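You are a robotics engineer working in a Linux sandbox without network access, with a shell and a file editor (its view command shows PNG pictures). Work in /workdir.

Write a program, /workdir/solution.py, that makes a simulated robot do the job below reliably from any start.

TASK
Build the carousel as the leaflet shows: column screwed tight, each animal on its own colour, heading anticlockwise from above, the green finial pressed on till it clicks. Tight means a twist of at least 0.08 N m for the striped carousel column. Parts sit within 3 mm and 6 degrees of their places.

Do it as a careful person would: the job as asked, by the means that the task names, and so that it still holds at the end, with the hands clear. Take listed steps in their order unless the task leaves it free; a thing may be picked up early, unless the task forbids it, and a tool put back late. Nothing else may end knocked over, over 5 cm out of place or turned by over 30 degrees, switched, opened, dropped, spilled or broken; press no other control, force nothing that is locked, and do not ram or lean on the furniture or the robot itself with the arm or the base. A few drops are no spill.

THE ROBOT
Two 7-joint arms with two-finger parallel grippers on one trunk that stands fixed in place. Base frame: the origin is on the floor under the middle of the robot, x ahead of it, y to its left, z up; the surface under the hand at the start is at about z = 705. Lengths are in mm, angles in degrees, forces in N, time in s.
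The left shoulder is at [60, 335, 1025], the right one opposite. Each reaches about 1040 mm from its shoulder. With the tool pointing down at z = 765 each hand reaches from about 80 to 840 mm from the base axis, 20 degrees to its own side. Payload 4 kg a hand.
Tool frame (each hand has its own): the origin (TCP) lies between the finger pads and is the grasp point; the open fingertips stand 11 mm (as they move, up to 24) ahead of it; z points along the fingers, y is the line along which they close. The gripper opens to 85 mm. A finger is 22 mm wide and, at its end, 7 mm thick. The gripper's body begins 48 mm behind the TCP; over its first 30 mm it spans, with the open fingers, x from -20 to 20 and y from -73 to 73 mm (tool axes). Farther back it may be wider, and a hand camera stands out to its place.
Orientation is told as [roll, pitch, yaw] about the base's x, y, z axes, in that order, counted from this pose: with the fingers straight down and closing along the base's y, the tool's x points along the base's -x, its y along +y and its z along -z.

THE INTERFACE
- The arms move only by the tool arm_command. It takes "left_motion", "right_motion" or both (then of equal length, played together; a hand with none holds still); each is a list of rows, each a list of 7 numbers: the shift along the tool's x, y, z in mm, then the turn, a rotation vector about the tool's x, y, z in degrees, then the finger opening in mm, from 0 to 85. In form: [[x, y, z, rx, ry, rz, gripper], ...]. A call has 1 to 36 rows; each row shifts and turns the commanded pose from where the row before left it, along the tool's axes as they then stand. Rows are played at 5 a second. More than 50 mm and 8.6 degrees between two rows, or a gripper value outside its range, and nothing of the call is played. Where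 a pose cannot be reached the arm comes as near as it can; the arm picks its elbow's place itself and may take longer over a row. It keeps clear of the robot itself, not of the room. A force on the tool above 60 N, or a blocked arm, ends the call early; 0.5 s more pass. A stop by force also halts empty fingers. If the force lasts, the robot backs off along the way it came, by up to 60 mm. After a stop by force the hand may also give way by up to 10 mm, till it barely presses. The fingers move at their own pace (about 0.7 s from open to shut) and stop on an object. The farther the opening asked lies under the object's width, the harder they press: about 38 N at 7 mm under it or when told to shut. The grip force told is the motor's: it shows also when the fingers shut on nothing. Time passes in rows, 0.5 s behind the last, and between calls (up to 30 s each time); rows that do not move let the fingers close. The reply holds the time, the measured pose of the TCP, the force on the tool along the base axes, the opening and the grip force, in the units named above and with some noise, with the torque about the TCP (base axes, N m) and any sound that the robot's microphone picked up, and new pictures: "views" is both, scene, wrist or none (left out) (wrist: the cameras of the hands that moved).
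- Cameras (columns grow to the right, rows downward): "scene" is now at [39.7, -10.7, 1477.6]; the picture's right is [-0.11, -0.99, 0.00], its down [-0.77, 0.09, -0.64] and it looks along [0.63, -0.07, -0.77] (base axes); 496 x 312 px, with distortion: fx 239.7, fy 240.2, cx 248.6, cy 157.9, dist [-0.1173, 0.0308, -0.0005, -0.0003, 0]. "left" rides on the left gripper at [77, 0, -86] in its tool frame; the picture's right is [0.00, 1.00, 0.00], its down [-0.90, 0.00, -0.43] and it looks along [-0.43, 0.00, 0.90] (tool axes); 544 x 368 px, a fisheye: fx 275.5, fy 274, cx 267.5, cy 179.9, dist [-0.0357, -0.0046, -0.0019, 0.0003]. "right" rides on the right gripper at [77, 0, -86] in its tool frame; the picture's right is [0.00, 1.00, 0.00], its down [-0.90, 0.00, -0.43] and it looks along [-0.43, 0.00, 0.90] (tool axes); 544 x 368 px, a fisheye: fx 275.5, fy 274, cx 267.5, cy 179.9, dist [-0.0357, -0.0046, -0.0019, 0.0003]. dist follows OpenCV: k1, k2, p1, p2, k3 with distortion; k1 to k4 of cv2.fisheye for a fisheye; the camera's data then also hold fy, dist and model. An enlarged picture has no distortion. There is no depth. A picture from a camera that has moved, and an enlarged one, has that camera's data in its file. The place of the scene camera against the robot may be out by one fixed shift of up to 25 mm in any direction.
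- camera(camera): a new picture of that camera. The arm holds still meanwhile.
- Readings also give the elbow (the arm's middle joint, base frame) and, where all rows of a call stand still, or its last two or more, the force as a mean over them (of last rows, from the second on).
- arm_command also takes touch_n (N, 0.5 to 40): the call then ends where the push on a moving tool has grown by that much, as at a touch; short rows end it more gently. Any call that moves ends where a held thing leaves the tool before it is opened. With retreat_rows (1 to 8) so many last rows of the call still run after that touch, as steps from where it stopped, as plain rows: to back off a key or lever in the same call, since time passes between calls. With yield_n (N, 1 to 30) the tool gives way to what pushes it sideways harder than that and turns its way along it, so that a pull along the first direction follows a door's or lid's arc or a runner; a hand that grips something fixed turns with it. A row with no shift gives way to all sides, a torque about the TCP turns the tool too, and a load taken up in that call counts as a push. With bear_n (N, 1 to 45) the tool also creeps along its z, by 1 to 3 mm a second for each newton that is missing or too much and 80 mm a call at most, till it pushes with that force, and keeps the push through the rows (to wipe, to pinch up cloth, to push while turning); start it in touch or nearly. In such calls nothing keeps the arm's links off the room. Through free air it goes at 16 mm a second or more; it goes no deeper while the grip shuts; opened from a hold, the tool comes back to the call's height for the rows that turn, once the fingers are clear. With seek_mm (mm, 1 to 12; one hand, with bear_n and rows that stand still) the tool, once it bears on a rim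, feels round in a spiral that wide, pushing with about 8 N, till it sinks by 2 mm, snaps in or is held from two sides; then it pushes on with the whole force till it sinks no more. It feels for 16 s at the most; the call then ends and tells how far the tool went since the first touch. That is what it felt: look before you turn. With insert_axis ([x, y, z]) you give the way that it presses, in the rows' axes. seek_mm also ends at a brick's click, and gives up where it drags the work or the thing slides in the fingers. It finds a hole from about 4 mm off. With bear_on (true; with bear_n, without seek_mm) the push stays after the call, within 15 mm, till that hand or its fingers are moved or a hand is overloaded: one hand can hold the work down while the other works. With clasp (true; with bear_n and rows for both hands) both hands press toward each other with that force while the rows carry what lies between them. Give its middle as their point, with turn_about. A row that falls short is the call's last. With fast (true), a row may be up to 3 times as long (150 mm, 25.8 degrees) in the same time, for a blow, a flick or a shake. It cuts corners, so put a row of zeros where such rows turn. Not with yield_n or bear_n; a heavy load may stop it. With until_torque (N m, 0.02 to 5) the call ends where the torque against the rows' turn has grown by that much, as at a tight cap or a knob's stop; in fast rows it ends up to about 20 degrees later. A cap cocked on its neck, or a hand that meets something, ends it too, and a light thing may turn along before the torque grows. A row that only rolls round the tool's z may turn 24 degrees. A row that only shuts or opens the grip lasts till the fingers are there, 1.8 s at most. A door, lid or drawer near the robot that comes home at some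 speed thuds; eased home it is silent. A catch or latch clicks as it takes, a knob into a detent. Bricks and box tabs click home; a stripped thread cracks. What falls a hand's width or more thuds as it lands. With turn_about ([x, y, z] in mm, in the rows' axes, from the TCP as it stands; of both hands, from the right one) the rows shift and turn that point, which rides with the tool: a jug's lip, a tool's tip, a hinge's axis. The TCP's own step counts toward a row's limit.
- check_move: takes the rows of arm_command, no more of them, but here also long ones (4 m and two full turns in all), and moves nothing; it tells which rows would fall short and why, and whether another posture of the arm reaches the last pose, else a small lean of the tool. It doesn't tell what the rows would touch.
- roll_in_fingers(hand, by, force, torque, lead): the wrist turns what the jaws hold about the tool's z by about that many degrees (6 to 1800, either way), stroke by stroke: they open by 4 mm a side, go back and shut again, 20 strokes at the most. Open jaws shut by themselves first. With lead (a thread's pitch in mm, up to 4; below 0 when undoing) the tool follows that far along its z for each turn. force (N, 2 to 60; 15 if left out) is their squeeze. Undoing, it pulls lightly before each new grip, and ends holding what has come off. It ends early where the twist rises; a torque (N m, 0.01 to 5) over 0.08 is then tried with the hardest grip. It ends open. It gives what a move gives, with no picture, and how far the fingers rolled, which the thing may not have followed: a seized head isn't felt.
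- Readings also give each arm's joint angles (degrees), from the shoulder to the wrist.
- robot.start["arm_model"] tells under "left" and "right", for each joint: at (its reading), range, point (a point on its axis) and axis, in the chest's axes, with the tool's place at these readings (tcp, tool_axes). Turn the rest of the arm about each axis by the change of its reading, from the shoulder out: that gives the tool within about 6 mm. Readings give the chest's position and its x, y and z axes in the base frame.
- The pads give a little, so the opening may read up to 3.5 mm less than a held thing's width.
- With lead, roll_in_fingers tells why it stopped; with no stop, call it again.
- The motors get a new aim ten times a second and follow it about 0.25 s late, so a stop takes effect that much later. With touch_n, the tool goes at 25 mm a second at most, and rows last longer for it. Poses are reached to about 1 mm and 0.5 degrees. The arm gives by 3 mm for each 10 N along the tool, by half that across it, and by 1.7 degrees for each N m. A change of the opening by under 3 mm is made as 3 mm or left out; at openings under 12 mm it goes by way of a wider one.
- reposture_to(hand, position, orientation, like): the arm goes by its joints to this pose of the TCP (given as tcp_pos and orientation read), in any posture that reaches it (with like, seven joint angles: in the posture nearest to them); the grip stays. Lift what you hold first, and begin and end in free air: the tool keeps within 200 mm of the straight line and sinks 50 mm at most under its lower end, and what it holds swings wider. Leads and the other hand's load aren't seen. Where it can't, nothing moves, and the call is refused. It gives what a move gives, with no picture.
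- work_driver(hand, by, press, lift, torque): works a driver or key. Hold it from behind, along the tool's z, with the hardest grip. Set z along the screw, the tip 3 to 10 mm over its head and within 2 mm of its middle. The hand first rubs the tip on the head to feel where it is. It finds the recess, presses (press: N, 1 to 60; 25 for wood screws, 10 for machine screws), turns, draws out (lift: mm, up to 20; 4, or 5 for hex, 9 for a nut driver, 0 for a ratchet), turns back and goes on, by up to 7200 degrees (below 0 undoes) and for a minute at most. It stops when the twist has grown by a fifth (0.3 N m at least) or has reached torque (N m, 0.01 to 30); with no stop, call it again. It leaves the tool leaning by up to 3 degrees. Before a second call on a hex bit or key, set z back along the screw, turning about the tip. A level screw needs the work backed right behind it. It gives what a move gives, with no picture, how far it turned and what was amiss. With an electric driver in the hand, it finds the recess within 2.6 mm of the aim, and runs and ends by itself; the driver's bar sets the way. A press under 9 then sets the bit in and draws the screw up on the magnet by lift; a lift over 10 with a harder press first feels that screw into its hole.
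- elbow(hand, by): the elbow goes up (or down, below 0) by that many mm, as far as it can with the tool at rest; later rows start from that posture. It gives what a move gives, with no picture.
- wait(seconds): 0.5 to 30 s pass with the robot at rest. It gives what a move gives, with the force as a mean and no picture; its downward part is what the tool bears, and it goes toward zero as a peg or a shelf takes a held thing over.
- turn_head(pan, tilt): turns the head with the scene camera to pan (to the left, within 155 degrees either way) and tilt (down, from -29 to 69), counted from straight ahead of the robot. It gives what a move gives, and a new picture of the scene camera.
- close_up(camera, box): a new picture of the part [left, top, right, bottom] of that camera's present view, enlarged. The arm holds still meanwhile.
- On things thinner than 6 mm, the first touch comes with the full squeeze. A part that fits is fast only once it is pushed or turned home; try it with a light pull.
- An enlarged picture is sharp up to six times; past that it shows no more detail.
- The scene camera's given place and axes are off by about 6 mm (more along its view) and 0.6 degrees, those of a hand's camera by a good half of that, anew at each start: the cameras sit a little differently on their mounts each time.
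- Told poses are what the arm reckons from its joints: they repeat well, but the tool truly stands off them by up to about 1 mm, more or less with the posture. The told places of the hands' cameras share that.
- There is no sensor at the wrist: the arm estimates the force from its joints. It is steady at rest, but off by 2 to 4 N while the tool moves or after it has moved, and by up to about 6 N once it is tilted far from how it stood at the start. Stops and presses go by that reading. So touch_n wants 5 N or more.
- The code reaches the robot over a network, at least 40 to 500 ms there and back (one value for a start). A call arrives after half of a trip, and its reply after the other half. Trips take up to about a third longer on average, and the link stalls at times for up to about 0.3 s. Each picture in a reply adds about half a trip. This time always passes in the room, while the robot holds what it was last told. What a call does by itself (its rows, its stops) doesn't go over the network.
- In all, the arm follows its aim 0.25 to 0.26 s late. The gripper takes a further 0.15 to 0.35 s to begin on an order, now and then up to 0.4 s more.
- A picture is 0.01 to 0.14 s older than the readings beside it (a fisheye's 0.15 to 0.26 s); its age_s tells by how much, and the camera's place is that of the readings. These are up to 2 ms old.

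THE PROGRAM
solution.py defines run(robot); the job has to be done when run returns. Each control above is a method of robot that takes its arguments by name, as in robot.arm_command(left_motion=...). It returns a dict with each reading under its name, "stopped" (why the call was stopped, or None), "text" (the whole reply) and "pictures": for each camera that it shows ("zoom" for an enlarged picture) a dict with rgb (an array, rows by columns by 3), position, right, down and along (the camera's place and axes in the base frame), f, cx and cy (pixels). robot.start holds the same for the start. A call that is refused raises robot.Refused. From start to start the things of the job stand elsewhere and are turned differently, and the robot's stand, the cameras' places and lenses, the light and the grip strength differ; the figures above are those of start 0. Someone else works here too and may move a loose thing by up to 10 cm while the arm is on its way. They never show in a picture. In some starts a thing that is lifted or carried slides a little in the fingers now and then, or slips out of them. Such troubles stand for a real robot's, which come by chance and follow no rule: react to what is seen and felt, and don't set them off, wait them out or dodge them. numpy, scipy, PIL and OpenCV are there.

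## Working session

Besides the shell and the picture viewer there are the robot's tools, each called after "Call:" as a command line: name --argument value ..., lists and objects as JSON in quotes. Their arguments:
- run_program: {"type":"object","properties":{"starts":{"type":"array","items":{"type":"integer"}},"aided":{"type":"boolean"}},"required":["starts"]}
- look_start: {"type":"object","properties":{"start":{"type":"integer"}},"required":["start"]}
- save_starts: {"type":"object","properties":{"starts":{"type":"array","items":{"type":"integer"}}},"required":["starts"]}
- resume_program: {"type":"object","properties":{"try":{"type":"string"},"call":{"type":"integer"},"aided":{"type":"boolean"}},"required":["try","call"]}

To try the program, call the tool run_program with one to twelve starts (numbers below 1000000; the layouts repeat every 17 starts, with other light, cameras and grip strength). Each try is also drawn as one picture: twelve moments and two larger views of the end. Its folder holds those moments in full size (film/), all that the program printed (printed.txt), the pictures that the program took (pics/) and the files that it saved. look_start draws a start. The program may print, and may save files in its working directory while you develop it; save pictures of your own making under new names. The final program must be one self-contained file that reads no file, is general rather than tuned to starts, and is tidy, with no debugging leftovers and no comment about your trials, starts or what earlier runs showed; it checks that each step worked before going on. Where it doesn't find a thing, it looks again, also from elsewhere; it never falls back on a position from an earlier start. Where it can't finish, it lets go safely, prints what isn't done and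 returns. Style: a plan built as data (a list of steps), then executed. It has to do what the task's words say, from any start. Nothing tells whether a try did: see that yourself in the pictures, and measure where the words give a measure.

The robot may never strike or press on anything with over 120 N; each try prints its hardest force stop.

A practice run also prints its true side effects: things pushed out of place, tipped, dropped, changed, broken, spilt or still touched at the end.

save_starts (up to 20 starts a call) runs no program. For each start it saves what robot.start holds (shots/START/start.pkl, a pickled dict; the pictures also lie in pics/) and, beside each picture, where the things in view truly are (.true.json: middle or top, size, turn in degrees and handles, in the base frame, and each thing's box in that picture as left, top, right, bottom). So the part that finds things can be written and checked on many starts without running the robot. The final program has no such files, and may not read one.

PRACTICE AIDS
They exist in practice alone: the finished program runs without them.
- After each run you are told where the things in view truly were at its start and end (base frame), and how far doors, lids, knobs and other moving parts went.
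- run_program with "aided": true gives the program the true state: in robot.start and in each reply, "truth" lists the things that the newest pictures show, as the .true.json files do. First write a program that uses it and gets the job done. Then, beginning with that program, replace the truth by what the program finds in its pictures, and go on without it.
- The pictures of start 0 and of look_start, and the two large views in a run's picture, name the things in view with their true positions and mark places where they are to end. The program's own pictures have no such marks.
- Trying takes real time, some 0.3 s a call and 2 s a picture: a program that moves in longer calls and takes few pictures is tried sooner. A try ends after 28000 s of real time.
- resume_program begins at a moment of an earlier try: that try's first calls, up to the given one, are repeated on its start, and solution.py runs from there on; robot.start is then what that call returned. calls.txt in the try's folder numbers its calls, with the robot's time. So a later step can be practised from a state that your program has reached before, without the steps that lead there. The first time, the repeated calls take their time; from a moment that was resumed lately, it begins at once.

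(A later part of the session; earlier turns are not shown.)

```bash
cd /workdir/dev && cat a_geometry.py d_hand.py d_parts.py build.py drop.py d1.py
```

```text
"""Builds the toy carousel as its leaflet shows.

Every part is found by fitting a model of its edges to the hand cameras' pictures, taken with a grasp
chosen for reach and clearance, measured again in the fingers and then put on under a force guard.
Lengths are in mm, angles in degrees, forces in N.  Poses are 4 x 4 matrices in the base frame.
"""
from collections import namedtuple
from functools import lru_cache
from itertools import product

import cv2
import numpy as np
from scipy.spatial.transform import Rotation

# ------------------------------------------------------------------------------------------ geometry

X, Y, Z = np.eye(3)
DOWN = np.diag([-1.0, 1.0, -1.0])  # the tool's axes with the fingers straight down
inv, norm = np.linalg.inv, np.linalg.norm


def rot(vector):
    return Rotation.from_rotvec(np.array(vector, float), degrees=True).as_matrix()


def rotvec(matrix):
    return Rotation.from_matrix(matrix).as_rotvec(degrees=True)


def frame(position=(0, 0, 0), axes=np.eye(3)):
    pose = np.eye(4)
    pose[:3, :3], pose[:3, 3] = axes, position
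    return pose


def apply(pose, points):
    return np.asarray(points, float) @ pose[:3, :3].T + pose[:3, 3]


def shifted(pose, shift):
    return frame(shift) @ pose


def turned(pose, vector, pivot):
    return frame(pivot, rot(vector)) @ frame(-np.asarray(pivot, float)) @ pose


def unit(vectors):
    return vectors / (norm(vectors, axis=-1, keepdims=True) + 1e-12)


def wrap(angle, period=360):
    return (angle + period / 2) % period - period / 2


def bearing(vector):
    return np.degrees(np.arctan2(vector[..., 1], vector[..., 0]))


def radial(angle):
    angle = np.radians(angle)
    return np.stack([np.cos(angle), np.sin(angle), 0 * angle], -1)


def swing(start, end):
    """The rotation vector of the shortest turn that takes one direction to another."""
    axis = np.cross(start, end)
    return unit(axis) * np.degrees(np.arctan2(norm(axis), start @ end))


def tilt(pose):
    return norm(swing(Z, pose[:3, 2]))


def heading(pose):
    """The turn about the vertical that is left of a pose once it is set upright."""
    return bearing(rot(swing(pose[:3, 2], Z)) @ pose[:3, 0])


def upright(position, yaw=0.0):
    return frame(position, rot(yaw * Z))


def angle_between(first, second):
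    return np.degrees(np.arccos(np.clip((unit(first) * unit(second)).sum(-1), -1, 1)))


def apart(first, second):
    """The distance and the angle between two poses."""
    cosine = ((first[:3, :3] * second[:3, :3]).sum() - 1) / 2
    return norm(first[:3, 3] - second[:3, 3]), np.degrees(np.arccos(np.clip(cosine, -1, 1)))


def attitude(yaw, pitch=0.0):
    """The tool's axes at a yaw; a pitch leans the tool away from its camera's side."""
    return rot(yaw * Z) @ rot(pitch * Y) @ DOWN


# ---------------------------------------------------------------------------------------------- hand

def fingertip(opening):
    """How far the fingertips stand ahead of the TCP: they swing forward as they close."""
    return 11 + 0.95 * (np.sqrt(57.1 ** 2 - (opening / 2 - 4.9) ** 2) - 43)


def bar(start, end, *half):
    """A box from one point to another: its pose and its half sizes."""
    start, end = np.array(start, float), np.array(end, float)
    along = unit(end - start)
    across = X if along[0] == 0 else np.cross(Y, along)
    return frame((start + end) / 2, np.stack([across, np.cross(along, across), along], 1)), [*half, norm(end - start) / 2]


@lru_cache(None)
class Hand:
    """The gripper with its camera and wrist at one opening, as boxes in the tool's frame."""

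    def __init__(self, opening):
        half, tip = opening / 2, fingertip(opening)
        links = [((half + 3.5, tip), (half + 3.5, tip - 38), 11, 3.5),
                 ((half + 10.5, tip - 6), (half + 10.5, tip - 42), 7.5, 4),
                 ((half + 1, tip - 47), (half + 29, tip - 48), 14, 7),
                 ((half + 23, tip - 47), (59 + opening / 9, -74 - opening / 6), 14, 7),
                 ((half + 7.7, tip - 47), (12.7, -80), 19, 6.5)]
        boxes = [bar((0, side * a[0], a[1]), (0, side * b[0], b[1]), *size) for a, b, *size in links for side in (1, -1)]
        boxes += [bar((0, 0, -49), (0, 0, -70), 14, 30), bar((0, 0, -70), (0, 0, -100), 14, 46),
                  bar((0, 0, -98), (0, 0, -350), 40, 40), bar((-43, 0, -82), (-43, 0, -122), 13, 15),
                  bar((75, 0, -82), (86, 0, -107), 14, 14), bar((36, 0, -118), (70, 0, -102), 7, 7),
                  bar((60, 0, -130), (60, 0, -172), 22, 52)]
        self.frames = np.array([inv(pose) for pose, _ in boxes])
        self.sizes = np.array([size for _, size in boxes])[:, None]
        self.corners = np.vstack([apply(pose, np.array(list(product((-1, 1), repeat=3))) * size) for pose, size in boxes])

    def local(self, points):
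        return points @ self.frames[:, :3, :3].transpose(0, 2, 1) + self.frames[:, None, :3, 3]

    def distance(self, points):
        over = abs(self.local(points)) - self.sizes
        return (norm(np.maximum(over, 0), axis=2) + np.minimum(over.max(2), 0)).min(0)

    def hides(self, points, eye, margin=1.2):
        """Which points the fingers and the palm hide from an eye."""
        start = self.local(eye[None])[:12]
        way = self.local(points)[:12] - start + 1e-9
        ends = np.stack([(side * (self.sizes[:12] + margin) - start) / way for side in (1, -1)])
        return (np.maximum(ends.min(0).max(2), 0) < np.minimum(ends.max(0).min(2), 1)).any(0)


# --------------------------------------------------------------------------------------------- parts

TABLE_Z = 705
RIM, TRAY_FLOOR, RACK = Rim(), board(260, 300, 6), board(200, 30, 20)

# The pads close along closing on a line of the part: centre, and half its length along line either way.
Pinch = namedtuple('Pinch', 'centre closing line half width')
# pose: the tool in the part's frame with the fingertips at the pinch's centre; bites: how much farther
# they may go, deepest first, each with the length of line that then lies on the pads.
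Grasp = namedtuple('Grasp', 'pose width bites')


def round_pinches(low, high, width):
    return [Pinch((low + high) / 2 * Z, radial(angle), Z, (high - low) / 2, width) for angle in range(0, 180, 15)]


def animal_pinches(tail, nose, head):
    """From nose to tail, which leaves the bore free, and by the cheeks."""
    tail, nose, head = (np.insert(np.array(point, float), 1, 0) for point in (tail, nose, head))
    return [Pinch((tail + nose) / 2, unit(nose - tail), Y, 10, norm(nose - tail)), Pinch(head, Y, Z, 6, 20)]


def grasps_of(pinch, most):
    leans = [lean for lean in (0, 5, 10, 15, 20, 25, 30, 37, 45, 53, 60, 75, 90) if lean <= most]
    for lean, side in product(leans, (1, -1)):
        for way in {lean, -lean}:
            ahead = rot(way * pinch.closing) @ unit(pinch.closing[2] * pinch.closing - Z)
            axes = np.stack([np.cross(side * pinch.closing, ahead), side * pinch.closing, ahead], 1)
            cornered = lean > (40 if pinch.half > 5 else 12)  # then the pads' lower corners have to stay off the ground
            raised = cornered * 4.5 * np.sign(axes[2, 0]) * X
            line = np.outer(np.arange(0.25 - pinch.half, pinch.half, 0.5), pinch.line @ axes) - raised
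            bites = [(bite, ((abs(line[:, 0]) < 11) & (line[:, 2] < bite)).sum() / 2) for bite in range(13, -9, -1)]
            yield Grasp(frame(pinch.centre + axes @ raised - fingertip(pinch.width) * ahead, axes), pinch.width,
                        [(bite, length) for bite, length in bites if length >= 5])


class Part:
    """A kind of part.

    seat: its place in the frame of the carousel (under the foot's middle, x toward the red patch);
    entry: how far above its seat it comes free; proud: how far above it rests till it is driven home;
    home: a stop lower than this over its resting place shows that it went on; overrun: how far under it the hand aims;
    period: the turn after which it looks the same (0 if round); turns: the ways round it may sit;
    twin: a turn after which it looks nearly the same; lying: turns that lay it on its side;
    aslant: how far off its axis it has to be seen from;
    blotches: paint, height and size of what shows of it from afar, if that is not all of it.
    """

    def __init__(self, shape, pinches, seat, entry, proud=0, home=20, overrun=8, period=0, turns=range(0, 360, 15),
                 twin=0, lying=(), aslant=0, blotches=None):
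        self.shape, self.seat, self.entry, self.proud, self.overrun = shape, seat, entry, proud, overrun
        self.home = min(home, 0.45 * (entry - proud))
        self.period, self.turns, self.twin, self.aslant = period, turns, twin, aslant
        self.coarse = 2 if shape.radius > 60 else 1  # a big part is sought in bigger steps
        self.blotches = blotches or [(shape.paint, min(shape.centre[2], 14), 2 * shape.radius)]
        self.grasps = [grasp for pinch in pinches for grasp in grasps_of(pinch, 90 if lying else 60)
                       if angle_between(apply(grasp.pose, [77, 0, -86]) - shape.centre, Z) >= aslant]
        self.yaws = wrap(np.arange(0, period or 1, 6 if self.coarse > 1 else 15), period or 1)
        self.rests = [self.rest(yaw * Z) for yaw in self.yaws]
        self.rests += [self.rest(yaw * Z, turn) for turn in lying for yaw in range(0, 360, 8 if aslant else 15)]

    def rest(self, yaw, turn=(0, 0, 0)):
        """The part's pose with its centre over the origin, as it rests on the plane z = 0."""
        pose = frame(axes=rot(yaw) @ rot(turn))
        return shifted(pose, [*-apply(pose, self.shape.centre)[:2], -apply(pose, self.shape.skin)[:, 2].min()])


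POLES = [f'{paint} pole' for paint in PATCHES]
ANIMALS = {'dog': [(-27.9, 30.8), (29.7, 30.8), (17, 30)], 'duck': [(-27.6, 28), (29.9, 29), (14, 31)],
           'fish': [(-27.9, 19.2), (27.8, 19.2), (16, 20)], 'rabbit': [(-27.8, 9), (27.9, 26.5), (19, 25)]}
PARTS = {
    'foot': Part(foot(), round_pinches(42, 60, 14), upright(0 * Z), 0),
    'ring': Part(ring(), round_pinches(1, 11, 40), upright(20 * Z), 52),
    'platform': Part(platform(), round_pinches(15, 28, 32), upright(32 * Z), 40, period=360),
    'column': Part(column(), round_pinches(47, 62, 26), upright(61 * Z), 11, proud=3.5, lying=[90 * Y], aslant=22,
                   blotches=[('white', 63, 26), ('red', 25, 30)]),
    **{name: Part(pole(), round_pinches(60, 96, 8), upright(53 * radial(90 * k) + 35 * Z), 11, lying=[90 * Y], aslant=22,
                  blotches=[('amber', 50, 30), ('amber', 4, 40)])
       for k, name in enumerate(POLES)},
    **{name: Part(animal(PROFILES[name], PATCHES[k]), animal_pinches(*ANIMALS[name]),
                  upright(53 * radial(90 * k) + 46 * Z, 90 * k + 90), 89, period=360, turns=[0], twin=180,
                  lying=[90 * X, -90 * X])
       for k, name in enumerate(ANIMALS)},
    'canopy': Part(canopy(), round_pinches(27, 38, 26), upright(123.5 * Z), 46.5, home=6, period=90,
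                   turns=range(0, 360, 90), twin=45),
    'finial': Part(finial(), round_pinches(11, 23, 23), upright(161.5 * Z), 8.5, proud=2, overrun=-0.5, lying=[81 * Y]),
}
SUPPORTS = [TRAY_FLOOR, RACK, *(PARTS[name].shape for name in ('foot', 'platform', 'canopy'))]  # what a part may lie on


import sys, re
ORDER=['a_geometry','b_shapes','c_vision','d_hand','d_parts','e_arm','f_world','g_job']
def source(final=False,extra=''):
    parts=[open(f'/workdir/dev/{n}.py').read().strip('\n') for n in ORDER]
    if final: return '\n'.join(l for l in '\n\n\n'.join(parts).split('\n') if 'DEBUG.' not in l)+'\n'
    parts.insert(-1,open('/workdir/dev/debug.py').read())
    return '\n\n\n'.join(parts)+'\n'+extra+'\n'
if __name__=='__main__':
    final='final' in sys.argv[1:2]
    extra='' if final else '\n'.join(open(a).read() if a.endswith('.py') else a for a in sys.argv[1:])
    s=source(final,extra); compile(s,'solution.py','exec'); open('/workdir/solution.py','w').write(s); print(len(s.split('\n')),'lines')
import random
NDROP=3; KINDS=None
_play=Arm.play; _plan={}
_begin=DEBUG.begin
def _b(builder,robot):
    _begin(builder,robot)
    rng=random.Random(int(builder.arms[0].lens['rgb'].sum())+SEED)
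    names=KINDS or ['ring','platform','column',rng.choice(POLES),rng.choice(POLES),*rng.sample(list(ANIMALS),3),'canopy','finial']
    for n in rng.sample(names,min(NDROP,len(names))): _plan[n]=rng.uniform(0.1,0.95)
    print('DROPS',{k:round(v,2) for k,v in _plan.items()})
DEBUG.begin=_b
SEED=0
def play(arm,rows,**o):
    if arm.holds in _plan and len(rows)>6 and not o:
        k=max(1,int(_plan.pop(arm.holds)*min(len(rows),33)))
        r=[[*map(float,x),0.0 if i<k-2 else float(min(arm.width+12,85))] for i,x in enumerate(rows[:k+2])]
        arm.read(arm.robot.arm_command(**{f'{arm.side}_motion':r}))
        print(' DROPPED',arm.holds,vec((arm.pose@arm.held)[:3,3]))
        return _play(arm,np.zeros((1,6)))
    return _play(arm,rows,**o)
Arm.play=play
ATTEMPTS=4
_attempt=attempt; _lost=set()
def attempt(builder,skill,subject,title):
    w=builder.world
    if subject in _lost: return True
    if _attempt(builder,skill,subject,title): return True
    print('LOST',subject,*[f"{t['name']} {vec(t['centre'],0)} t{t['tilt']}" for t in DEBUG.truth if subject and subject.split()[-1] in t['name']])
    if subject not in POLES+list(ANIMALS): return False
    _lost.add(subject)
    if subject in POLES:
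        a=list(ANIMALS)[POLES.index(subject)]; _lost.add(a)
    for n in w.missing():
        w.built.append(n); _lost.add(n)
    return True
NDROP=7; KINDS=POLES[1:]+list(ANIMALS)+['canopy','finial']
```

```bash
cd /workdir && ls runs | tr '\n' ' '; echo; grep -l "slipped" runs/*/printed.txt | tr '\n' ' '; echo; cat dev/b_shapes.py
```

```text
002_start16 003_start16 004_start16 005_start10 006_start4 007_start9 008_start9 009_start9 010_start9 011_start9 012_start9 013_start8 013_start9 014_start9 015_start4 015_start8 016_start9 017_start0 017_start9 018_start9 019_start11 019_start14 019_start4 019_start8 020_start1 020_start2 020_start3 020_start4 021_start4 022_start2 022_start5 022_start6 023_start10 023_start12 023_start13 023_start7 024_start10 025_start15 025_start16 025_start17 025_start18 025_start20 025_start21 026_start16 027_start16 028_start22 028_start23 028_start24 028_start25 028_start26 029_start27 029_start28 029_start29 
runs/019_start14/printed.txt runs/020_start4/printed.txt runs/028_start22/printed.txt runs/028_start23/printed.txt runs/028_start24/printed.txt runs/028_start25/printed.txt runs/028_start26/printed.txt runs/029_start27/printed.txt runs/029_start28/printed.txt runs/029_start29/printed.txt 
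# -------------------------------------------------------------------------------------------- shapes

# Colours as log(red / green), log(blue / green), which shade and brightness hardly change.
PAINTS = {'red': (1.05, -0.25), 'pink': (0.5, 0.08), 'orange': (0.57, -0.88), 'yellow': (0.24, -1.15),
          'green': (-0.55, -0.65), 'teal': (-0.8, -0.1), 'blue': (-0.5, 0.38), 'white': (0.03, -0.07),
          'wood': (0.19, -0.4), 'amber': (0.34, -0.85)}
CHANNELS = list(PAINTS) + ['light', 'tray', 'stripe']


def stroke(corners, spacing, closed=True):
    """Points along a line through corners, with their tangents."""
    corners = np.asarray(corners, float)
    points, tangents = [], []
    for a, b in zip(corners, np.roll(corners, -1, 0) if closed else corners[1:]):
        count = max(1, round(norm(b - a) / spacing))
        points.append(a + np.outer((np.arange(count) + 0.5) / count, b - a))
        tangents.append(np.tile(unit(b - a), (count, 1)))
    return np.vstack(points), np.vstack(tangents)


def arc(centre, radius, start=0, end=360, spacing=1.5):
    count = max(8, round(abs(np.radians(end - start)) * radius / spacing))
    return np.asarray(centre, float) + radius * radial(np.linspace(start, end, count + 1))


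class Shape:
    """A solid, turned about z or (given a width) cut out of a board, and the edges seen on it.

    The section is listed anticlockwise as (radius or x, z).  An edge sample holds its place, its tangent,
    the way to its coloured side, and the normals of the faces that meet there.
    """
    GRID, MARGIN = 0.25, 30

    def __init__(self, section, paint, width=None):
        self.section, self.paint, self.width = np.array(section, float), paint, width
        whole = self.section if width else np.vstack([self.section, self.section[::-1] * [-1, 1]])
        self.corner = whole.min(0) - self.MARGIN
        size = np.ceil((np.ptp(whole, axis=0) + 2 * self.MARGIN) / self.GRID).astype(int)
        solid = np.zeros(size[::-1], np.uint8)
        cv2.fillPoly(solid, [np.round((whole - self.corner) / self.GRID).astype(np.int32)], 1)
        outer, inner = (cv2.distanceTransform(mask, cv2.DIST_L2, 5) for mask in (1 - solid, solid))
        self.field = (outer - inner) * self.GRID
        line = np.vstack([self.section, stroke(self.section, 4)[0]])
        if width:
            self.skin = np.vstack([np.insert(line, 1, y, 1) for y in np.linspace(-width / 2, width / 2, 5)])
        else:
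            self.skin = np.vstack([arc(z * Z, r, spacing=max(3, r / 6)) for r, z in line if r > 0])
        self.centre = (self.skin.min(0) + self.skin.max(0)) / 2
        self.radius = norm(self.skin - self.centre, axis=1).max()
        self.edges, self.channels, self.drawn = np.zeros((0, 5, 3)), np.zeros(0, int), np.zeros(0, bool)

    def distance(self, points):
        """The signed distance from the solid, up to about MARGIN."""
        across = points[..., 0] if self.width else np.hypot(points[..., 0], points[..., 1])
        i, j = (np.clip(np.round((v - self.corner[k]) / self.GRID), 0, self.field.shape[1 - k] - 1).astype(int)
                for k, v in enumerate((across, points[..., 2])))
        return np.maximum(self.field[j, i], abs(points[..., 1]) - self.width / 2) if self.width else self.field[j, i]

    def crossed(self, points, eye, margin=-0.5, beyond=1):
        """Whether the solid lies in front of each point as seen from an eye, and whether behind it."""
        sight = unit(eye - points)
        nearest = np.einsum('ij,ij->i', self.centre - points, sight)
        near = norm(points + nearest[:, None] * sight - self.centre, axis=1) < self.radius
        steps = nearest[near] + np.arange(-self.radius, self.radius, 2.0)[:, None]
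        inside = self.distance(points[near] + steps[..., None] * sight[near]) < margin
        result = np.zeros((2, len(points)), bool)
        result[:, near] = (inside & (steps > beyond)).any(0), (inside & (steps < -beyond)).any(0)
        return result

    def hides(self, points, eye):
        return self.crossed(points, eye, 0.7, 4)[0]

    def add(self, channel, points, tangents, first, second=None):
        """With two normals an edge counts where it is on the outline; with one it is drawn on that face."""
        inward = np.cross(first, tangents) if second is None else -(first + second)
        edges = np.stack(np.broadcast_arrays(points, tangents, unit(inward), first,
                                             first if second is None else second), -2).reshape(-1, 5, 3)
        self.edges = np.vstack([self.edges, edges])
        self.channels = np.append(self.channels, np.full(len(edges), CHANNELS.index(channel)))
        self.drawn = np.append(self.drawn, np.full(len(edges), second is None))

    def draw(self, channel, corners, normal=Z, spacing=1.5):
        """A line on a face, with the channel high on its left."""
        self.add(channel, *stroke(corners, spacing, closed=False), normal)
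        return self

    def outline(self, channel=None, heights=(-1, 999), spacing=1.2):
        channel = channel or self.paint
        corners = np.insert(self.section, 1, 0, 1)
        sides = unit(np.roll(corners, -1, 0) - corners)
        normals = np.cross(Y, sides)
        for k, (corner, normal, before) in enumerate(zip(corners, normals, np.roll(normals, 1, 0))):
            points, tangents = stroke([corner, corners[(k + 1) % len(corners)]], spacing, closed=False)
            keep = (points[:, 2] >= heights[0]) & (points[:, 2] <= heights[1])
            convex = before @ sides[k] < -1e-3 and heights[0] <= corner[2] <= heights[1]
            if self.width:
                for side in (-Y, Y):
                    self.add(channel, points + side * self.width / 2, tangents, side, normal)
                if convex:
                    ends = [corner - Y * self.width / 2, corner + Y * self.width / 2]
                    self.add(channel, *stroke(ends, spacing, closed=False), before, normal)
                continue
            for angle in np.arange(0, 360, 4) if abs(normal[0]) > 1e-3 and points[0, 0] > 0 else []:
                turn, back, on = (rot((angle + d) * Z) for d in (0, -2, 2))
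                self.add(channel, points[keep] @ turn.T, tangents[keep] @ turn.T, back @ normal, on @ normal)
            if convex and corner[0] > 0:
                out = arc([0, 0, 0], corner[0], spacing=spacing)[:-1] / corner[0]
                self.add(channel, corner[0] * out + corner[2] * Z, np.cross(Z, out),
                         before[0] * out + before[2] * Z, normal[0] * out + normal[2] * Z)
        return self


def board(length, width, height, paint='wood'):
    return Shape([(-length / 2, 0), (length / 2, 0), (length / 2, height), (-length / 2, height)], paint, width)


class Rim(Shape):
    """The wall round a tray."""

    def __init__(self):
        super().__init__(board(260, 300, 14).section, 'tray', 300)
        self.outline(spacing=6)
        self.skin = np.vstack([stroke([(x, y, 14), (-x, y, 14), (-x, -y, 14), (x, -y, 14)], 4)[0]
                               for x, y in ((130, 150), (122, 142))])

    def distance(self, points):
        return np.maximum(super().distance(points), (np.array([122, 142]) - abs(points[..., :2])).min(-1))


def animal(section, paint):
    shape = Shape(section, paint, width=20).outline()
    back = shape.skin[(abs(shape.skin[:, 0]) < 7) & (shape.skin[:, 1] == 0) & (shape.skin[:, 2] > 20)]
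    back = back[np.argsort(back[:, 0])]
    bore = arc([0, 0, 0], 4.4, 360, 0, spacing=1.5)
    bore[:, 2] = np.interp(bore[:, 0], back[:, 0], back[:, 2])
    return shape.draw('light', bore)


def foot():
    return Shape([(0, 0), (61, 0), (66, 3.3), (66, 14.5), (20, 20), (7, 20), (7, 61), (4, 61), (4, 72), (0, 72)],
                 'teal').outline(heights=(0, 19), spacing=2)


def ring():
    shape = Shape([(7.4, 0), (19, 0), (20, 1), (20, 11), (19, 12), (7.4, 12)], 'orange').outline(spacing=0.8)
    return shape.draw('light', arc(12 * Z, 7.4, 360, 0, 1.5))


def platform():
    shape = Shape([(0, 0), (75, 0), (75, 14), (16, 14), (16, 28), (0, 28)], 'white').outline(heights=(0, 14), spacing=3)
    patch = np.vstack([arc([53, 0, 14], 19, 160, 420), [[61, 17.2, 14], [42.7, 32, 14], [36.5, 9.4, 14]]])
    for angle, paint in zip(range(0, 360, 90), PATCHES):
        turn = rot(angle * Z).T
        shape.draw(paint, patch @ turn).draw(paint, arc([53, 0, 14], 5.7, 360, 0) @ turn)
    return shape


def column():
    shape = Shape([(0, 0), (13, 0), (13, 62), (12, 63), (4.5, 63), (4.5, 101), (3, 101), (3, 109), (0, 109)], 'red')
    shape.outline('white', (59, 63), spacing=0.6).outline('wood', (64, 100), spacing=1.5)
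    shape.draw('white', arc(63 * Z, 4.5, 360, 0, 0.8))
    out = radial(np.arange(0, 360, 8))
    for low in 5.8 + 15 * np.arange(4):
        shape.outline(heights=(low + 1.5, low + 4.5), spacing=0.7)
        for height, way in ((low, 1), (low + 6, -1)):
            shape.add('stripe', 13 * out + height * Z, way * np.cross(Z, out), out)
    return shape


def canopy():
    shape = Shape([(0, 0), (74, 0), (74, 8), (42, 8), (13, 26), (13, 38), (0, 38)], 'red')
    angles = np.arange(0, 360, 1.5)
    rim, along = stroke((72.4 + 2.2 * abs(np.sin(np.radians(8 * angles))))[:, None] * radial(angles), 3)
    for face, height in ((-Z, 0), (Z, 8)):
        shape.add('red', rim + height * Z, along, face, np.cross(along, Z))
    for angle in range(0, 360, 45):
        white = [13.3 * radial(angle + 33.75) + 26 * Z, *arc(8.6 * Z, 42, angle + 33.75, angle + 11.25),
                 13.3 * radial(angle + 11.25) + 26 * Z]
        shape.draw('red', white, unit(18 * radial(angle + 22.5) + 29 * Z))
    for angle in range(0, 360, 90):
        shape.draw('light', arc(53 * radial(angle) + 8 * Z, 4.9, 360, 0, 0.8))
    return shape


def pole():
    return Shape([(0, 0), (2.6, 0), (4, 1.5), (4, 98.5), (2.6, 100), (0, 100)], 'amber').outline(spacing=0.8)


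def finial():
    return Shape([(0, 0), (8.8, 0), (8.8, 9.3), (11.6, 16), (11.5, 18.7), (8, 25), (1, 27.2), (0, 27.2)],
                 'green').outline(spacing=0.6)


PATCHES = ['red', 'yellow', 'blue', 'pink']  # anticlockwise round the platform

# The animals' side views as x, z pairs, the nose toward +x and the bore along x = 0.
PROFILES = {
    'dog': [(-19.9, 0), (-10.2, 0), (-10.2, 9.2), (-2.2, 8.9), (2.8, 9.2), (9, 10.1), (9, 0), (17.8, 0), (17.8, 21.8),
            (21.1, 23), (22.8, 24.2), (29.7, 24.9), (29.7, 30.8), (25.9, 31.9), (24.5, 34.9), (22, 36.9), (18.6, 37.8),
            (14.9, 37.9), (11, 42), (10.3, 36.6), (8.5, 32.4), (8.5, 25.7), (1.1, 26.6), (-4.7, 26.8), (-12.2, 25.7),
            (-18.9, 23), (-25.1, 32.3), (-27.9, 30.8), (-22.1, 16.1), (-19.9, 14.3)],
    'duck': [(-14.7, 0), (13.2, 0), (16.4, 6.3), (19, 9.3), (19.9, 12.7), (19, 16.2), (19.8, 23.5), (22.8, 27),
             (29.9, 28.8), (29.9, 30.5), (21.9, 33.2), (20.3, 36.2), (17.8, 38.2), (14, 39), (10.3, 37.8), (7.8, 34.9),
             (7, 30.8), (8, 26.6), (9.6, 23), (4, 24.1), (-1.8, 24.5), (-9.3, 23.9), (-16.1, 22), (-27.6, 27.8),
             (-23.3, 14.5), (-23.7, 12.7), (-22.9, 9.3), (-19.7, 5.9), (-17.2, 4.5)],
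    'fish': [(-14.8, 0), (16.9, 0), (13.7, 7.8), (18.5, 9.2), (23.5, 11.7), (26.8, 15.2), (27.8, 19.2), (26.8, 22.6),
             (23.5, 26.2), (20.2, 28.2), (16.2, 29.4), (11, 35.8), (10.3, 30.5), (4.8, 30.8), (-1.9, 30.5),
             (-8.2, 28.9), (-13.2, 26.4), (-17.2, 22.7), (-27.9, 31.8), (-27.9, 6.9), (-17.2, 15.3), (-13.3, 11.8),
             (-9.2, 9.6)],
    'rabbit': [(-16.9, 0), (20.7, 0), (18.8, 5.8), (17, 6.4), (17.8, 11.4), (18.2, 15.6), (21.5, 16.1), (24.8, 17.6),
               (27.3, 20.6), (28.2, 24.1), (27.3, 27.7), (24.8, 30.6), (21.5, 31.9), (17.8, 32.1), (17.7, 38.1),
               (16.3, 42.3), (14, 44.7), (11.9, 43.1), (10.7, 38.9), (10.5, 33.9), (11.3, 28.9), (9.4, 24.1),
               (3.2, 25.9), (-3.5, 26.6), (-10.2, 25.8), (-16, 23.1), (-20.2, 19.4), (-21.8, 15.8), (-24.8, 15.4),
               (-27, 13.5), (-28, 10.6), (-27, 7.7), (-24.8, 6), (-22.2, 5.8), (-19.3, 7.1), (-16.9, 4.9)],
}
```

```bash
cd /workdir/dev && cat c_vision.py debug.py ok.py lg.py resume.py
```

```text
# -------------------------------------------------------------------------------------------- vision

Fit = namedtuple('Fit', 'pose share count')  # share: the part of the edges in view that was found


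def remap(image, pixels):
    return cv2.remap(image, pixels.astype(np.float32), None, cv2.INTER_LINEAR, borderMode=cv2.BORDER_REPLICATE)


def grid(reach, step, first=X, second=Y):
    steps = np.arange(-(reach // step), reach // step + 1) * step
    return np.array([a * first + b * second for a, b in product(steps, steps)])


class View:
    """What a camera at a pose can see.  An enlarged picture may be aimed off the camera's axis."""

    def __init__(self, picture, camera, aim=np.eye(3)):
        self.picture, self.camera, self.aim = picture, camera, aim
        self.focal = np.array([picture['f'], picture.get('fy', picture['f'])])
        self.middle = np.array([picture['cx'], picture['cy']])
        self.size = np.array(picture['rgb'].shape[1::-1])
        self.blockers = []  # (shape or hand, pose)

    def project(self, points, camera=None):
        local = apply(inv((self.camera if camera is None else camera) @ frame(axes=self.aim)), points)
        off = np.hypot(local[..., 0], local[..., 1]) + 1e-9
        if self.picture.get('model') == 'fisheye':
            angle = np.minimum(np.arctan2(off, local[..., 2]), 1.5)
            spread = angle * np.polyval([*self.picture['dist'][::-1], 1], angle ** 2)
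        else:
            spread = off / np.maximum(local[..., 2], 1e-3)
        return self.middle + self.focal * local[..., :2] * (spread / off)[..., None]

    def scale(self, points):
        """Pixels per mm."""
        return self.focal[0] / norm(points - self.camera[:3, 3], axis=-1)

    def sees(self, points):
        pixels = self.project(points) - self.size / 2
        seen = (abs(pixels) < self.size / 2 - 5).all(1)
        if self.picture.get('model') == 'fisheye':
            seen &= norm(pixels, axis=1) < 0.48 * self.size[0]
        for body, pose in self.blockers:
            seen[seen] = ~body.hides(apply(inv(pose), points[seen]), apply(inv(pose), self.camera[:3, 3]))
        return seen

    def facing(self, shape, pose, most):
        """The indices of the edge samples that are on the outline or on a face turned to the camera."""
        sight = unit(apply(inv(pose), self.camera[:3, 3]) - shape.edges[:, 0])
        first, second, along = (np.einsum('ij,ij->i', sight, shape.edges[:, k]) for k in (3, 4, 1))
        index = np.flatnonzero(np.where(shape.drawn, first > 0.15, first * second < 0) & (abs(along) < 0.97))
        return index[::1 + len(index) // most]

    def edges(self, shape, pose, most=700):
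        """The indices of the edge samples in plain view, their pixels and their inward normals."""
        index = self.facing(shape, pose, most)
        front, behind = shape.crossed(shape.edges[index, 0], apply(inv(pose), self.camera[:3, 3]))
        index = index[~front & (shape.drawn[index] | ~behind)]
        index = index[self.sees(apply(pose, shape.edges[index, 0]))]
        points, tangents, inward = (shape.edges[index, k] for k in range(3))
        pixels, ahead, inside = (self.project(apply(pose, points + 0.1 * step)) for step in (0, tangents, inward))
        normals = unit(ahead - pixels) @ [[0, 1], [-1, 0]]
        return index, pixels, normals * np.sign(np.einsum('ij,ij->i', normals, inside - pixels))[:, None]


class Shot(View):
    """A picture that was taken."""

    def __init__(self, picture, camera, aim=np.eye(3)):
        super().__init__(picture, camera, aim)
        self.rgb = cv2.GaussianBlur(picture['rgb'].astype(np.float32), (0, 0), 0.7)
        self.logs = np.log(cv2.GaussianBlur(self.rgb, (0, 0), 0.8) + 6)
        self.maps = {}

    def channel(self, name):
        """For a paint: 1 where the picture has it, falling to 0 at each paint that is clearly another."""
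        if name not in self.maps:
            colour = self.logs[..., ::2] - self.logs[..., 1:2]
            if name == 'light':
                values = self.logs.max(2)
            elif name == 'stripe':  # too thin to show their full red
                values = 2 * np.log((self.rgb[..., 0] + 6) / (self.rgb[..., 1] + 6))
            elif name == 'tray':  # the trays are a little pinker than the table
                values = np.clip(4 * colour.sum(2), -2.5, 0.5)
            else:
                own = np.array(PAINTS[name])
                values = np.clip(np.min([(colour - other) @ (own - other) / norm(own - other) ** 2
                                         for other in PAINTS.values() if norm(own - other) > 0.35], 0), 0, 1.2)
            self.maps[name] = values.astype(np.float32)
        return self.maps[name]

    def sample(self, channels, pixels):
        """Values at pixels (one row for each edge sample), each row in its own channel."""
        values = np.zeros(pixels.shape[:2], np.float32)
        for index in np.unique(channels):
            rows = channels == index
            values[rows] = remap(self.channel(CHANNELS[index]), pixels[rows])
        return values

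    def seek(self, channels, pixels, normals, reach):
        """How far along its normal the picture's edge lies from each sample (pixels); nan where there is none."""
        steps = np.arange(-np.ceil(reach.max()) - 5, np.ceil(reach.max()) + 5.1, 0.5)
        lines = pixels[:, None] + steps[:, None] * normals[:, None]
        values, light = self.sample(channels, lines), remap(self.channel('light'), lines)
        alike = np.minimum(values[:, 10:], values[:, :-10]) * (channels < len(PAINTS))[:, None]
        shade = np.minimum(alike * abs(light[:, 10:] - light[:, :-10]), 0.3)  # all that shows on a ground of its paint
        rise = np.pad(np.maximum(values[:, 10:] - values[:, :-10], shade), ((0, 0), (5, 5)))
        rise *= abs(steps) <= reach[:, None]
        best = np.clip(np.argmax(rise * (1 - 0.3 * abs(steps) / reach[:, None]), 1), 7, len(steps) - 8)
        rows = np.arange(len(best))
        colours = remap(self.rgb, lines[rows[:, None], best[:, None] + np.arange(-7, 8)])
        change = colours[:, -3:].mean(1) - colours[:, :3].mean(1)
        slope = np.maximum(np.einsum('ijk,ik->ij', np.diff(colours, axis=1), change), 0) ** 2 + 1e-9
        found = steps[best] + slope @ (np.arange(14) - 6.5) * 0.5 / slope.sum(1)
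        return np.where(rise[rows, best] > 0.2, found, np.nan)

    def spots(self, paint, low, high, size, count):
        """The places on a level oblong where a blotch of this paint, of about this size, shows best."""
        points = np.stack(np.meshgrid(*(np.arange(low[k], high[k], 3.0) for k in (0, 1)), low[2]), -1)[:, :, 0]
        painted = np.clip(2 * remap(self.channel(paint), self.project(points)) - 0.6, 0, 1)
        inner, outer = (cv2.GaussianBlur(painted, (0, 0), k * size / 3, borderType=cv2.BORDER_CONSTANT) for k in (0.35, 0.8))
        response = inner - outer
        peaks = (response == cv2.dilate(response, np.ones((int(size / 6) * 2 + 1,) * 2))) & (response > 0.02)
        found = points[peaks][np.argsort(-response[peaks])]
        return found[View(self.picture, self.camera, self.aim).sees(found)][:count]


def search(shape, shot, poses, shifts, blur=2.5):
    """Each of poses moved by the shift that suits the picture best, with its score; the best come first."""
    ranked = []
    for pose in poses:
        index, _, normals = shot.edges(shape, pose, most=160)
        if len(index) < 12:
            continue
        points = apply(pose, shape.edges[index, 0])
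        pixels, side = shot.project(points[:, None] + shifts), (blur * shot.scale(points)[:, None] * normals)[:, None]
        inner, outer = (shot.sample(shape.channels[index], pixels + way * side) for way in (1, -1))
        scores = np.clip(inner - outer, -0.7, 0.7).sum(0) / (len(index) + 10)
        ranked.append((scores.max(), shifted(pose, shifts[scores.argmax()])))
    return sorted(ranked, key=lambda entry: -entry[0])


def fit(shape, shots, guess, spread, reach=3.0, about=None, mount=None):
    """Refines a pose by the edges in the shots.

    spread: how far the guess may be out, along and about the axes of the frame about (the base's axes
    at the shape's centre if none is given).  Given a mount, the camera's place on the hand is refined
    too: mount is changed in place, and the shots' cameras with it.
    """
    about = frame(apply(guess, shape.centre)) if about is None else about
    spread = np.array([*spread, *([] if mount is None else [1, 1, 1.5, 0.1, 0.1, 0.1]), 0.15], float)
    change, cameras = np.zeros(len(spread)), [shot.camera for shot in shots]

    def state(change):
        shift = np.eye(4) if mount is None else frame(change[6:9], rot(change[9:12]))
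        return about @ frame(change[:3], rot(change[3:6])) @ inv(about) @ guess, shift

    for width in [reach, *np.geomspace(reach, 0.8, 5)]:
        pose, shift = state(change)
        trials = [state(change + 0.01 * step) for step in np.eye(len(change))]
        rows, total = [np.zeros((0, len(change) + 3))], 0
        for shot, camera in zip(shots, cameras):
            shot.camera = camera @ shift
            index, pixels, normals = shot.edges(shape, pose)
            total += len(index)
            if len(index):
                points = shape.edges[index, 0]
                scale = shot.scale(apply(pose, points))
                miss = shot.seek(shape.channels[index], pixels, normals, np.maximum(width * scale, 2.5)) / scale
                moved = np.array([shot.project(apply(p, points), camera @ s) for p, s in trials])
                slope = np.einsum('kij,ij->ik', moved - pixels, normals) / 0.01 / scale[:, None]
                slope[:, -1] = 1  # the last unknown is how much thinner the picture draws all things
                trust = np.full(len(index), min(1, 60 / len(index)))  # neighbouring samples err together
                rows.append(np.column_stack([slope, miss - change[-1], np.maximum(0.5, 1 / scale), trust]))
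        rows = np.vstack(rows)
        rows = rows[np.isfinite(rows[:, -3])]
        slope, (miss, slack, trust), step = rows[:, :-3], rows[:, -3:].T, np.zeros(len(change))
        for _ in range(4):
            weight = trust * 4 / slack ** 2 / (1 + ((miss - slope @ step) / np.maximum(0.4 * width, slack)) ** 2) ** 2
            step = np.linalg.solve(slope.T * weight @ slope + np.diag(spread ** -2.0),
                                   slope.T * weight @ miss - change / spread ** 2)
        change += step
    pose, shift = state(change)
    for shot, camera in zip(shots, cameras):
        shot.camera = camera @ shift
    if mount is not None:
        mount[:] = mount @ shift
    count = int((abs(miss - slope @ step) < slack).sum())
    return Fit(pose, count / max(total, 1), count)


import pickle, time, os
np.set_printoptions(precision=2, suppress=True, linewidth=220)
def vec(v,d=1): return '('+','.join(f'{x:.{d}f}' for x in v)+')'
def show(T): return 'None' if T is None else f'{vec(T[:3,3])} y{heading(T):.1f} t{vec(swing(Z,T[:3,2])[:2])}'
def overlay(shot,items,s=1,gain=1.3):
    im=cv2.resize(np.clip(shot.picture['rgb'][:,:,::-1]*float(gain),0,255).astype(np.uint8),None,fx=s,fy=s,interpolation=cv2.INTER_CUBIC)
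    for shape,pose in items:
        if pose is None: continue
        index,pixels,normals=shot.edges(shape,pose)
        if not len(index): continue
        scale=shot.scale(apply(pose,shape.edges[index,0]))
        miss=shot.seek(shape.channels[index],pixels,normals,np.maximum(.8*scale,2.5))/scale
        for u,m in zip(pixels,miss):
            c=(0,255,0) if abs(m)<.25 else (255,255,0) if abs(m)<.5 else (255,0,255)
            cv2.circle(im,tuple(int(v) for v in ((u+.5)*s-.5)*16),14,c,-1,cv2.LINE_AA,4)
    return im
import builtins
LOG=open('log.txt','w') if __name__!='plan_test' and not os.getcwd().endswith('dev') else None
def print(*a):
    if LOG: builtins.print(*a,file=LOG,flush=True)
    if not LOG or not str(a[0]).startswith((' ','===')): builtins.print(*a)
class Debug:
    n=0; verbose=True; keep=True; truth=[]; clock=0; calls=0; stop_at=None; first=0
    def say(s,*a): print(*a)
    def end(s): pass
    def trace(s,e):
        import traceback
        if not isinstance(e,Trouble): print('BUG',traceback.format_exc()[-900:])
    def begin(s,builder,robot):
        s.builder=builder
        for name in ('arm_command','camera','close_up','reposture_to'):
            def wrapped(f=getattr(robot,name),**k):
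                r=f(**k); s.calls+=1; s.clock=r.get('clock',s.clock)
                if r.get('truth'): s.truth=r['truth']
                return r
            try: setattr(robot,name,wrapped)
            except Exception as e: print('nowrap',e)
    def step(s,index,title):
        b=s.builder; w=b.world; index+=s.first
        print(f'=== STEP {index} {title} call {s.calls} t {s.clock:.0f} cpu {time.process_time():.0f}')
        pickle.dump(dict(loose=w.loose,built=w.built,hub=w.hub,trays=w.trays,arms=[dict(correction=a.correction,gap=a.gap,pose=a.pose,joints=a.joints,told_mount=a.told_mount,lens=a.lens) for a in b.arms]),open(f'state{index:02d}.pkl','wb'))
        return index==s.stop_at
    def call(s,arm,reply,n,options):
        keys=('left_','right_','clock','chest','head pan','left joints allow','right joints allow','truth')
        notes=[l[:130] for l in reply['text'].split('\n') if l and not l.startswith(keys)]
        if s.verbose or notes: print(f"   #{s.calls} t{reply['clock']:.0f}",arm.side[0],n,vec(arm.pose[:3,3]),f'y{tool_yaw(arm.pose):.0f} l{angle_between(arm.pose[:3,2],-Z):.0f}','F'+vec(arm.force,0),f'M{arm.torque[2]} o{arm.opening} q{arm.joints[5]:.0f},{arm.joints[6]:.0f}',*[f'{k}={v}' for k,v in options.items()],*notes)
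    def shot(s,arm,shot):
        s.n+=1; shot.number=s.n; s.last=shot
        if s.keep: pickle.dump(dict(picture=shot.picture,tool=arm.pose.copy(),side=arm.side,opening=round(arm.opening),camera=shot.camera.copy(),aim=shot.aim,mount=arm.mount.copy(),truth=s.truth,holds=arm.holds,held=arm.held,world={k:getattr(s.builder.world,k) for k in ('loose','built','hub','trays')}),open(f's{s.n:03d}.pkl','wb'))
    def vs(s,name,pose):
        if pose is None or not s.truth: return ''
        kind=name.split()[-1]; shape=RIM if name=='tray' else PARTS[name].shape
        c=apply(pose,shape.centre); t=[t for t in s.truth if t['name'].split()[-1]==kind]
        if not t: return 'TRUTH none'
        t=min(t,key=lambda t:norm(np.array(t['centre'])-c))
        return f"T d{vec(c-t['centre'])} y{t['yaw']:.0f} t{t['tilt']}"
    def fit(s,name,shots,r,tag='',other=None):
        print(' FIT',name,tag,[x.number for x in shots],show(r.pose),round(r.share,2),int(r.count),f'| free {show(other.pose)} {other.share:.2f} {other.count}' if other else '',s.vs(name,r.pose))
        shape=RIM if name=='tray' else PARTS[name].shape
        if other and other.count>1.15*r.count: r=other
        f=f'f{shots[-1].number:03d}_{name.replace(" ","")}.jpg'
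        if not os.path.exists(f): cv2.imwrite(f,overlay(shots[-1],[(shape,r.pose)],2 if name=='tray' else 1))
    def spots(s,name,wide,ranked): print(' SPOTS',name,wide.number,*[f'({p[0,3]:.0f},{p[1,3]:.0f}) {v:.2f}' for v,p in sorted(ranked,key=lambda g:-g[0])[:4]])
    def calibrated(s,arm,name,shots,pose,correction,fits):
        print(' CAL',arm.side,correction[:3,3],rotvec(correction[:3,:3]),show(pose),[(round(f.share,2),f.count) for f in fits],s.vs(name,pose))
        for x in shots: cv2.imwrite(f'f{x.number:03d}_cal.jpg',overlay(x,[(PARTS[name].shape,pose)]))
    def held(s,arm,shot,r):
        s.fit(arm.holds,[shot],r,'held')
        if r.pose is not None:
            p=arm.pose@arm.held; print('  in hand change',vec(r.pose[:3,3]-p[:3,3]),vec(rotvec(r.pose[:3,:3]@p[:3,:3].T)))
    def lowered(s,arm,place,height): print(' LOWERED',arm.holds,f'height {height:.1f}',(arm.pose@arm.held-place)[:2,3])
    def chose(s,name,m):
        w=s.builder.world; a,b=w.loose[name]@m.grasp,m.target.pose@m.grasp
        print(' MOVE',name,m.arm.side,f'cost {m.cost:.0f} width {m.width:.0f}+{m.gap-m.width:.0f}',*[f'y{tool_yaw(t):.0f} l{angle_between(t[:3,2],-Z):.0f}' for t in (a,b)],'STAGE' if m.target.hub is None else f'turn {wrap(heading(m.target.hub)-heading(w.hub)):.0f}',f'cpu {time.process_time():.0f}')
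DEBUG=Debug()

"""python3 ok.py RUNPREFIX: troubles and retries per run"""
import sys,glob,re
for f in sorted(glob.glob(f'/workdir/runs/{sys.argv[1]}*/log.txt')):
    step='';notes=[];low={}
    for l in open(f):
        if l.startswith('=== STEP'): step=l.split()[2]
        elif l.startswith(('Trouble','Not done','BUG')): notes.append(f'[{step}] '+l.split(': ')[-1].strip()[:50])
        elif l.startswith((' DROPPED',' UNWOUND')): notes.append(f'[{step}]'+l.rstrip())
        elif l.startswith(' LOWERED'): low[step]=low.get(step,0)+1
        elif l.startswith('  in hand change'):
            v=list(map(float,re.findall(r'-?\d+\.\d',l)))
            if sum(x*x for x in v[:3])>12 or sum(x*x for x in v[3:])>30: notes.append(f'[{step}] moved in hand {v}')
        elif 'thud' in l or 'crack' in l or 'blocked' in l or 'fell short' in l: notes.append(f'[{step}] '+l.strip()[-70:])
    print(f.split('/')[3],'lowerings',{k:v for k,v in low.items() if v>1},*notes,sep=' | ')
"""python3 lg.py RUN [from [to]] : only what is out of the ordinary"""
import sys,re,glob
for folder in sorted(glob.glob(f'/workdir/runs/{sys.argv[1]}*')):
    lo=int(sys.argv[2]) if len(sys.argv)>2 else 0; hi=int(sys.argv[3]) if len(sys.argv)>3 else 99
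    print('#####',folder[14:]); step=-1; head=None; last=None
    for l in open(folder+'/log.txt'):
        l=l.rstrip(); out=None
        if l.startswith('==='): step=int(l.split()[2]); head='='+l[8:].replace('the ',''); continue
        if not lo<=step<=hi: continue
        if l.startswith(' FIT'):
            m=re.search(r'\) (\S+) (\d+) ',l); d=re.search(r'T d\((.*?)\)',l)
            if 'tray' in l: bad=float(m[1])<.45
            elif 'spotted' in l: bad=.45<float(m[1])<.68 or (d and float(m[1])>.6 and max(abs(float(x)) for x in d[1].split(',')[:2])>5)
            else: bad=not m or float(m[1])<.68 or int(m[2])<50 or (d and max(abs(float(x)) for x in d[1].split(','))>2)
            if bad: out=l
        elif l.startswith(' CAL'): out=l if re.search(r'\(0\.[0-7]',l.split('[(')[1].split(')]')[0].join('()')) else None
        elif l.startswith('  in hand'): out=l if max(abs(float(x)) for x in re.findall(r'-?\d+\.\d',l))>1.8 else None
        elif l.startswith(' LOWERED'): h=float(re.search(r'height (\S+)',l)[1]); out=l if abs(h)>2.5 else None
        elif l.startswith(' MOVE'):
            key=l.split(' cost')[0]+l.split('turn')[-1][:3]
            if key!=last and ('STAGE' in l or 'turn 0' not in l or float(re.search(r'cost (\d+)',l)[1])>60): out=l
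            last=key
        elif l.startswith('   #'):
            if 'heard' in l or ('stopped' in l and 'touch_n' not in l) or 'short' in l or 'reach' in l: out=l[2:]
        elif l.startswith(' twists'): out=None
        elif not l.startswith(' SPOTS'): out='!! '+l[:120]
        if out:
            if head: print(head); head=None
            print(out[:170])
    print('  last:',head or step)
"""python3 resume.py RUN STEP ["extra"] -> solution.py that goes on from that step; prints the call to resume at"""
import sys, glob, pickle, base64, re, numpy as np
from build import source
run, step = sys.argv[1], int(sys.argv[2])
folder = glob.glob(f'/workdir/runs/{run}*')[0]
st = pickle.load(open(f'{folder}/state{step:02d}.pkl', 'rb'))
for a in st['arms']:
    a['lens'] = {k: v for k, v in a['lens'].items() if k != 'rgb'}
extra = f'''
import base64
_st = pickle.loads(base64.b64decode({base64.b64encode(pickle.dumps(st))!r}))
_init = Builder.__init__
def _resumed(self, robot):
    class Stub: pass
    stub = Stub(); stub.start = robot.arm_command(left_motion=[[0]*6+[_st['arms'][0]['gap']]], right_motion=[[0]*6+[_st['arms'][1]['gap']]], views='wrist')
    _init(self, stub)
    for arm, a in zip(self.arms, _st['arms']):
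        arm.posture=[-3,21,-42,86,14,78,0] if arm.side=='left' else [-20,29,-50,90,23,73,0]
        arm.robot, arm.correction, arm.gap, arm.told_mount = robot, a['correction'], a['gap'], a['told_mount']
    w = self.world; w.loose, w.built, w.hub, w.trays = _st['loose'], _st['built'], _st['hub'], _st['trays']
Builder.__init__ = _resumed
DEBUG.first = {step}; del PLAN[:{step}]
''' + '\n'.join(open(a).read() if a.endswith('.py') else a for a in sys.argv[3:])
line = [l for l in open(f'{folder}/log.txt') if l.startswith(f'=== STEP {step} ')][0]
call = int(re.search(r'call (\d+)', line)[1])
extra += f'\nDEBUG.calls = {call + 1}\n'
s = source(False, extra); compile(s, 'solution.py', 'exec'); open('/workdir/solution.py', 'w').write(s)
print(folder, 'call', call)
```

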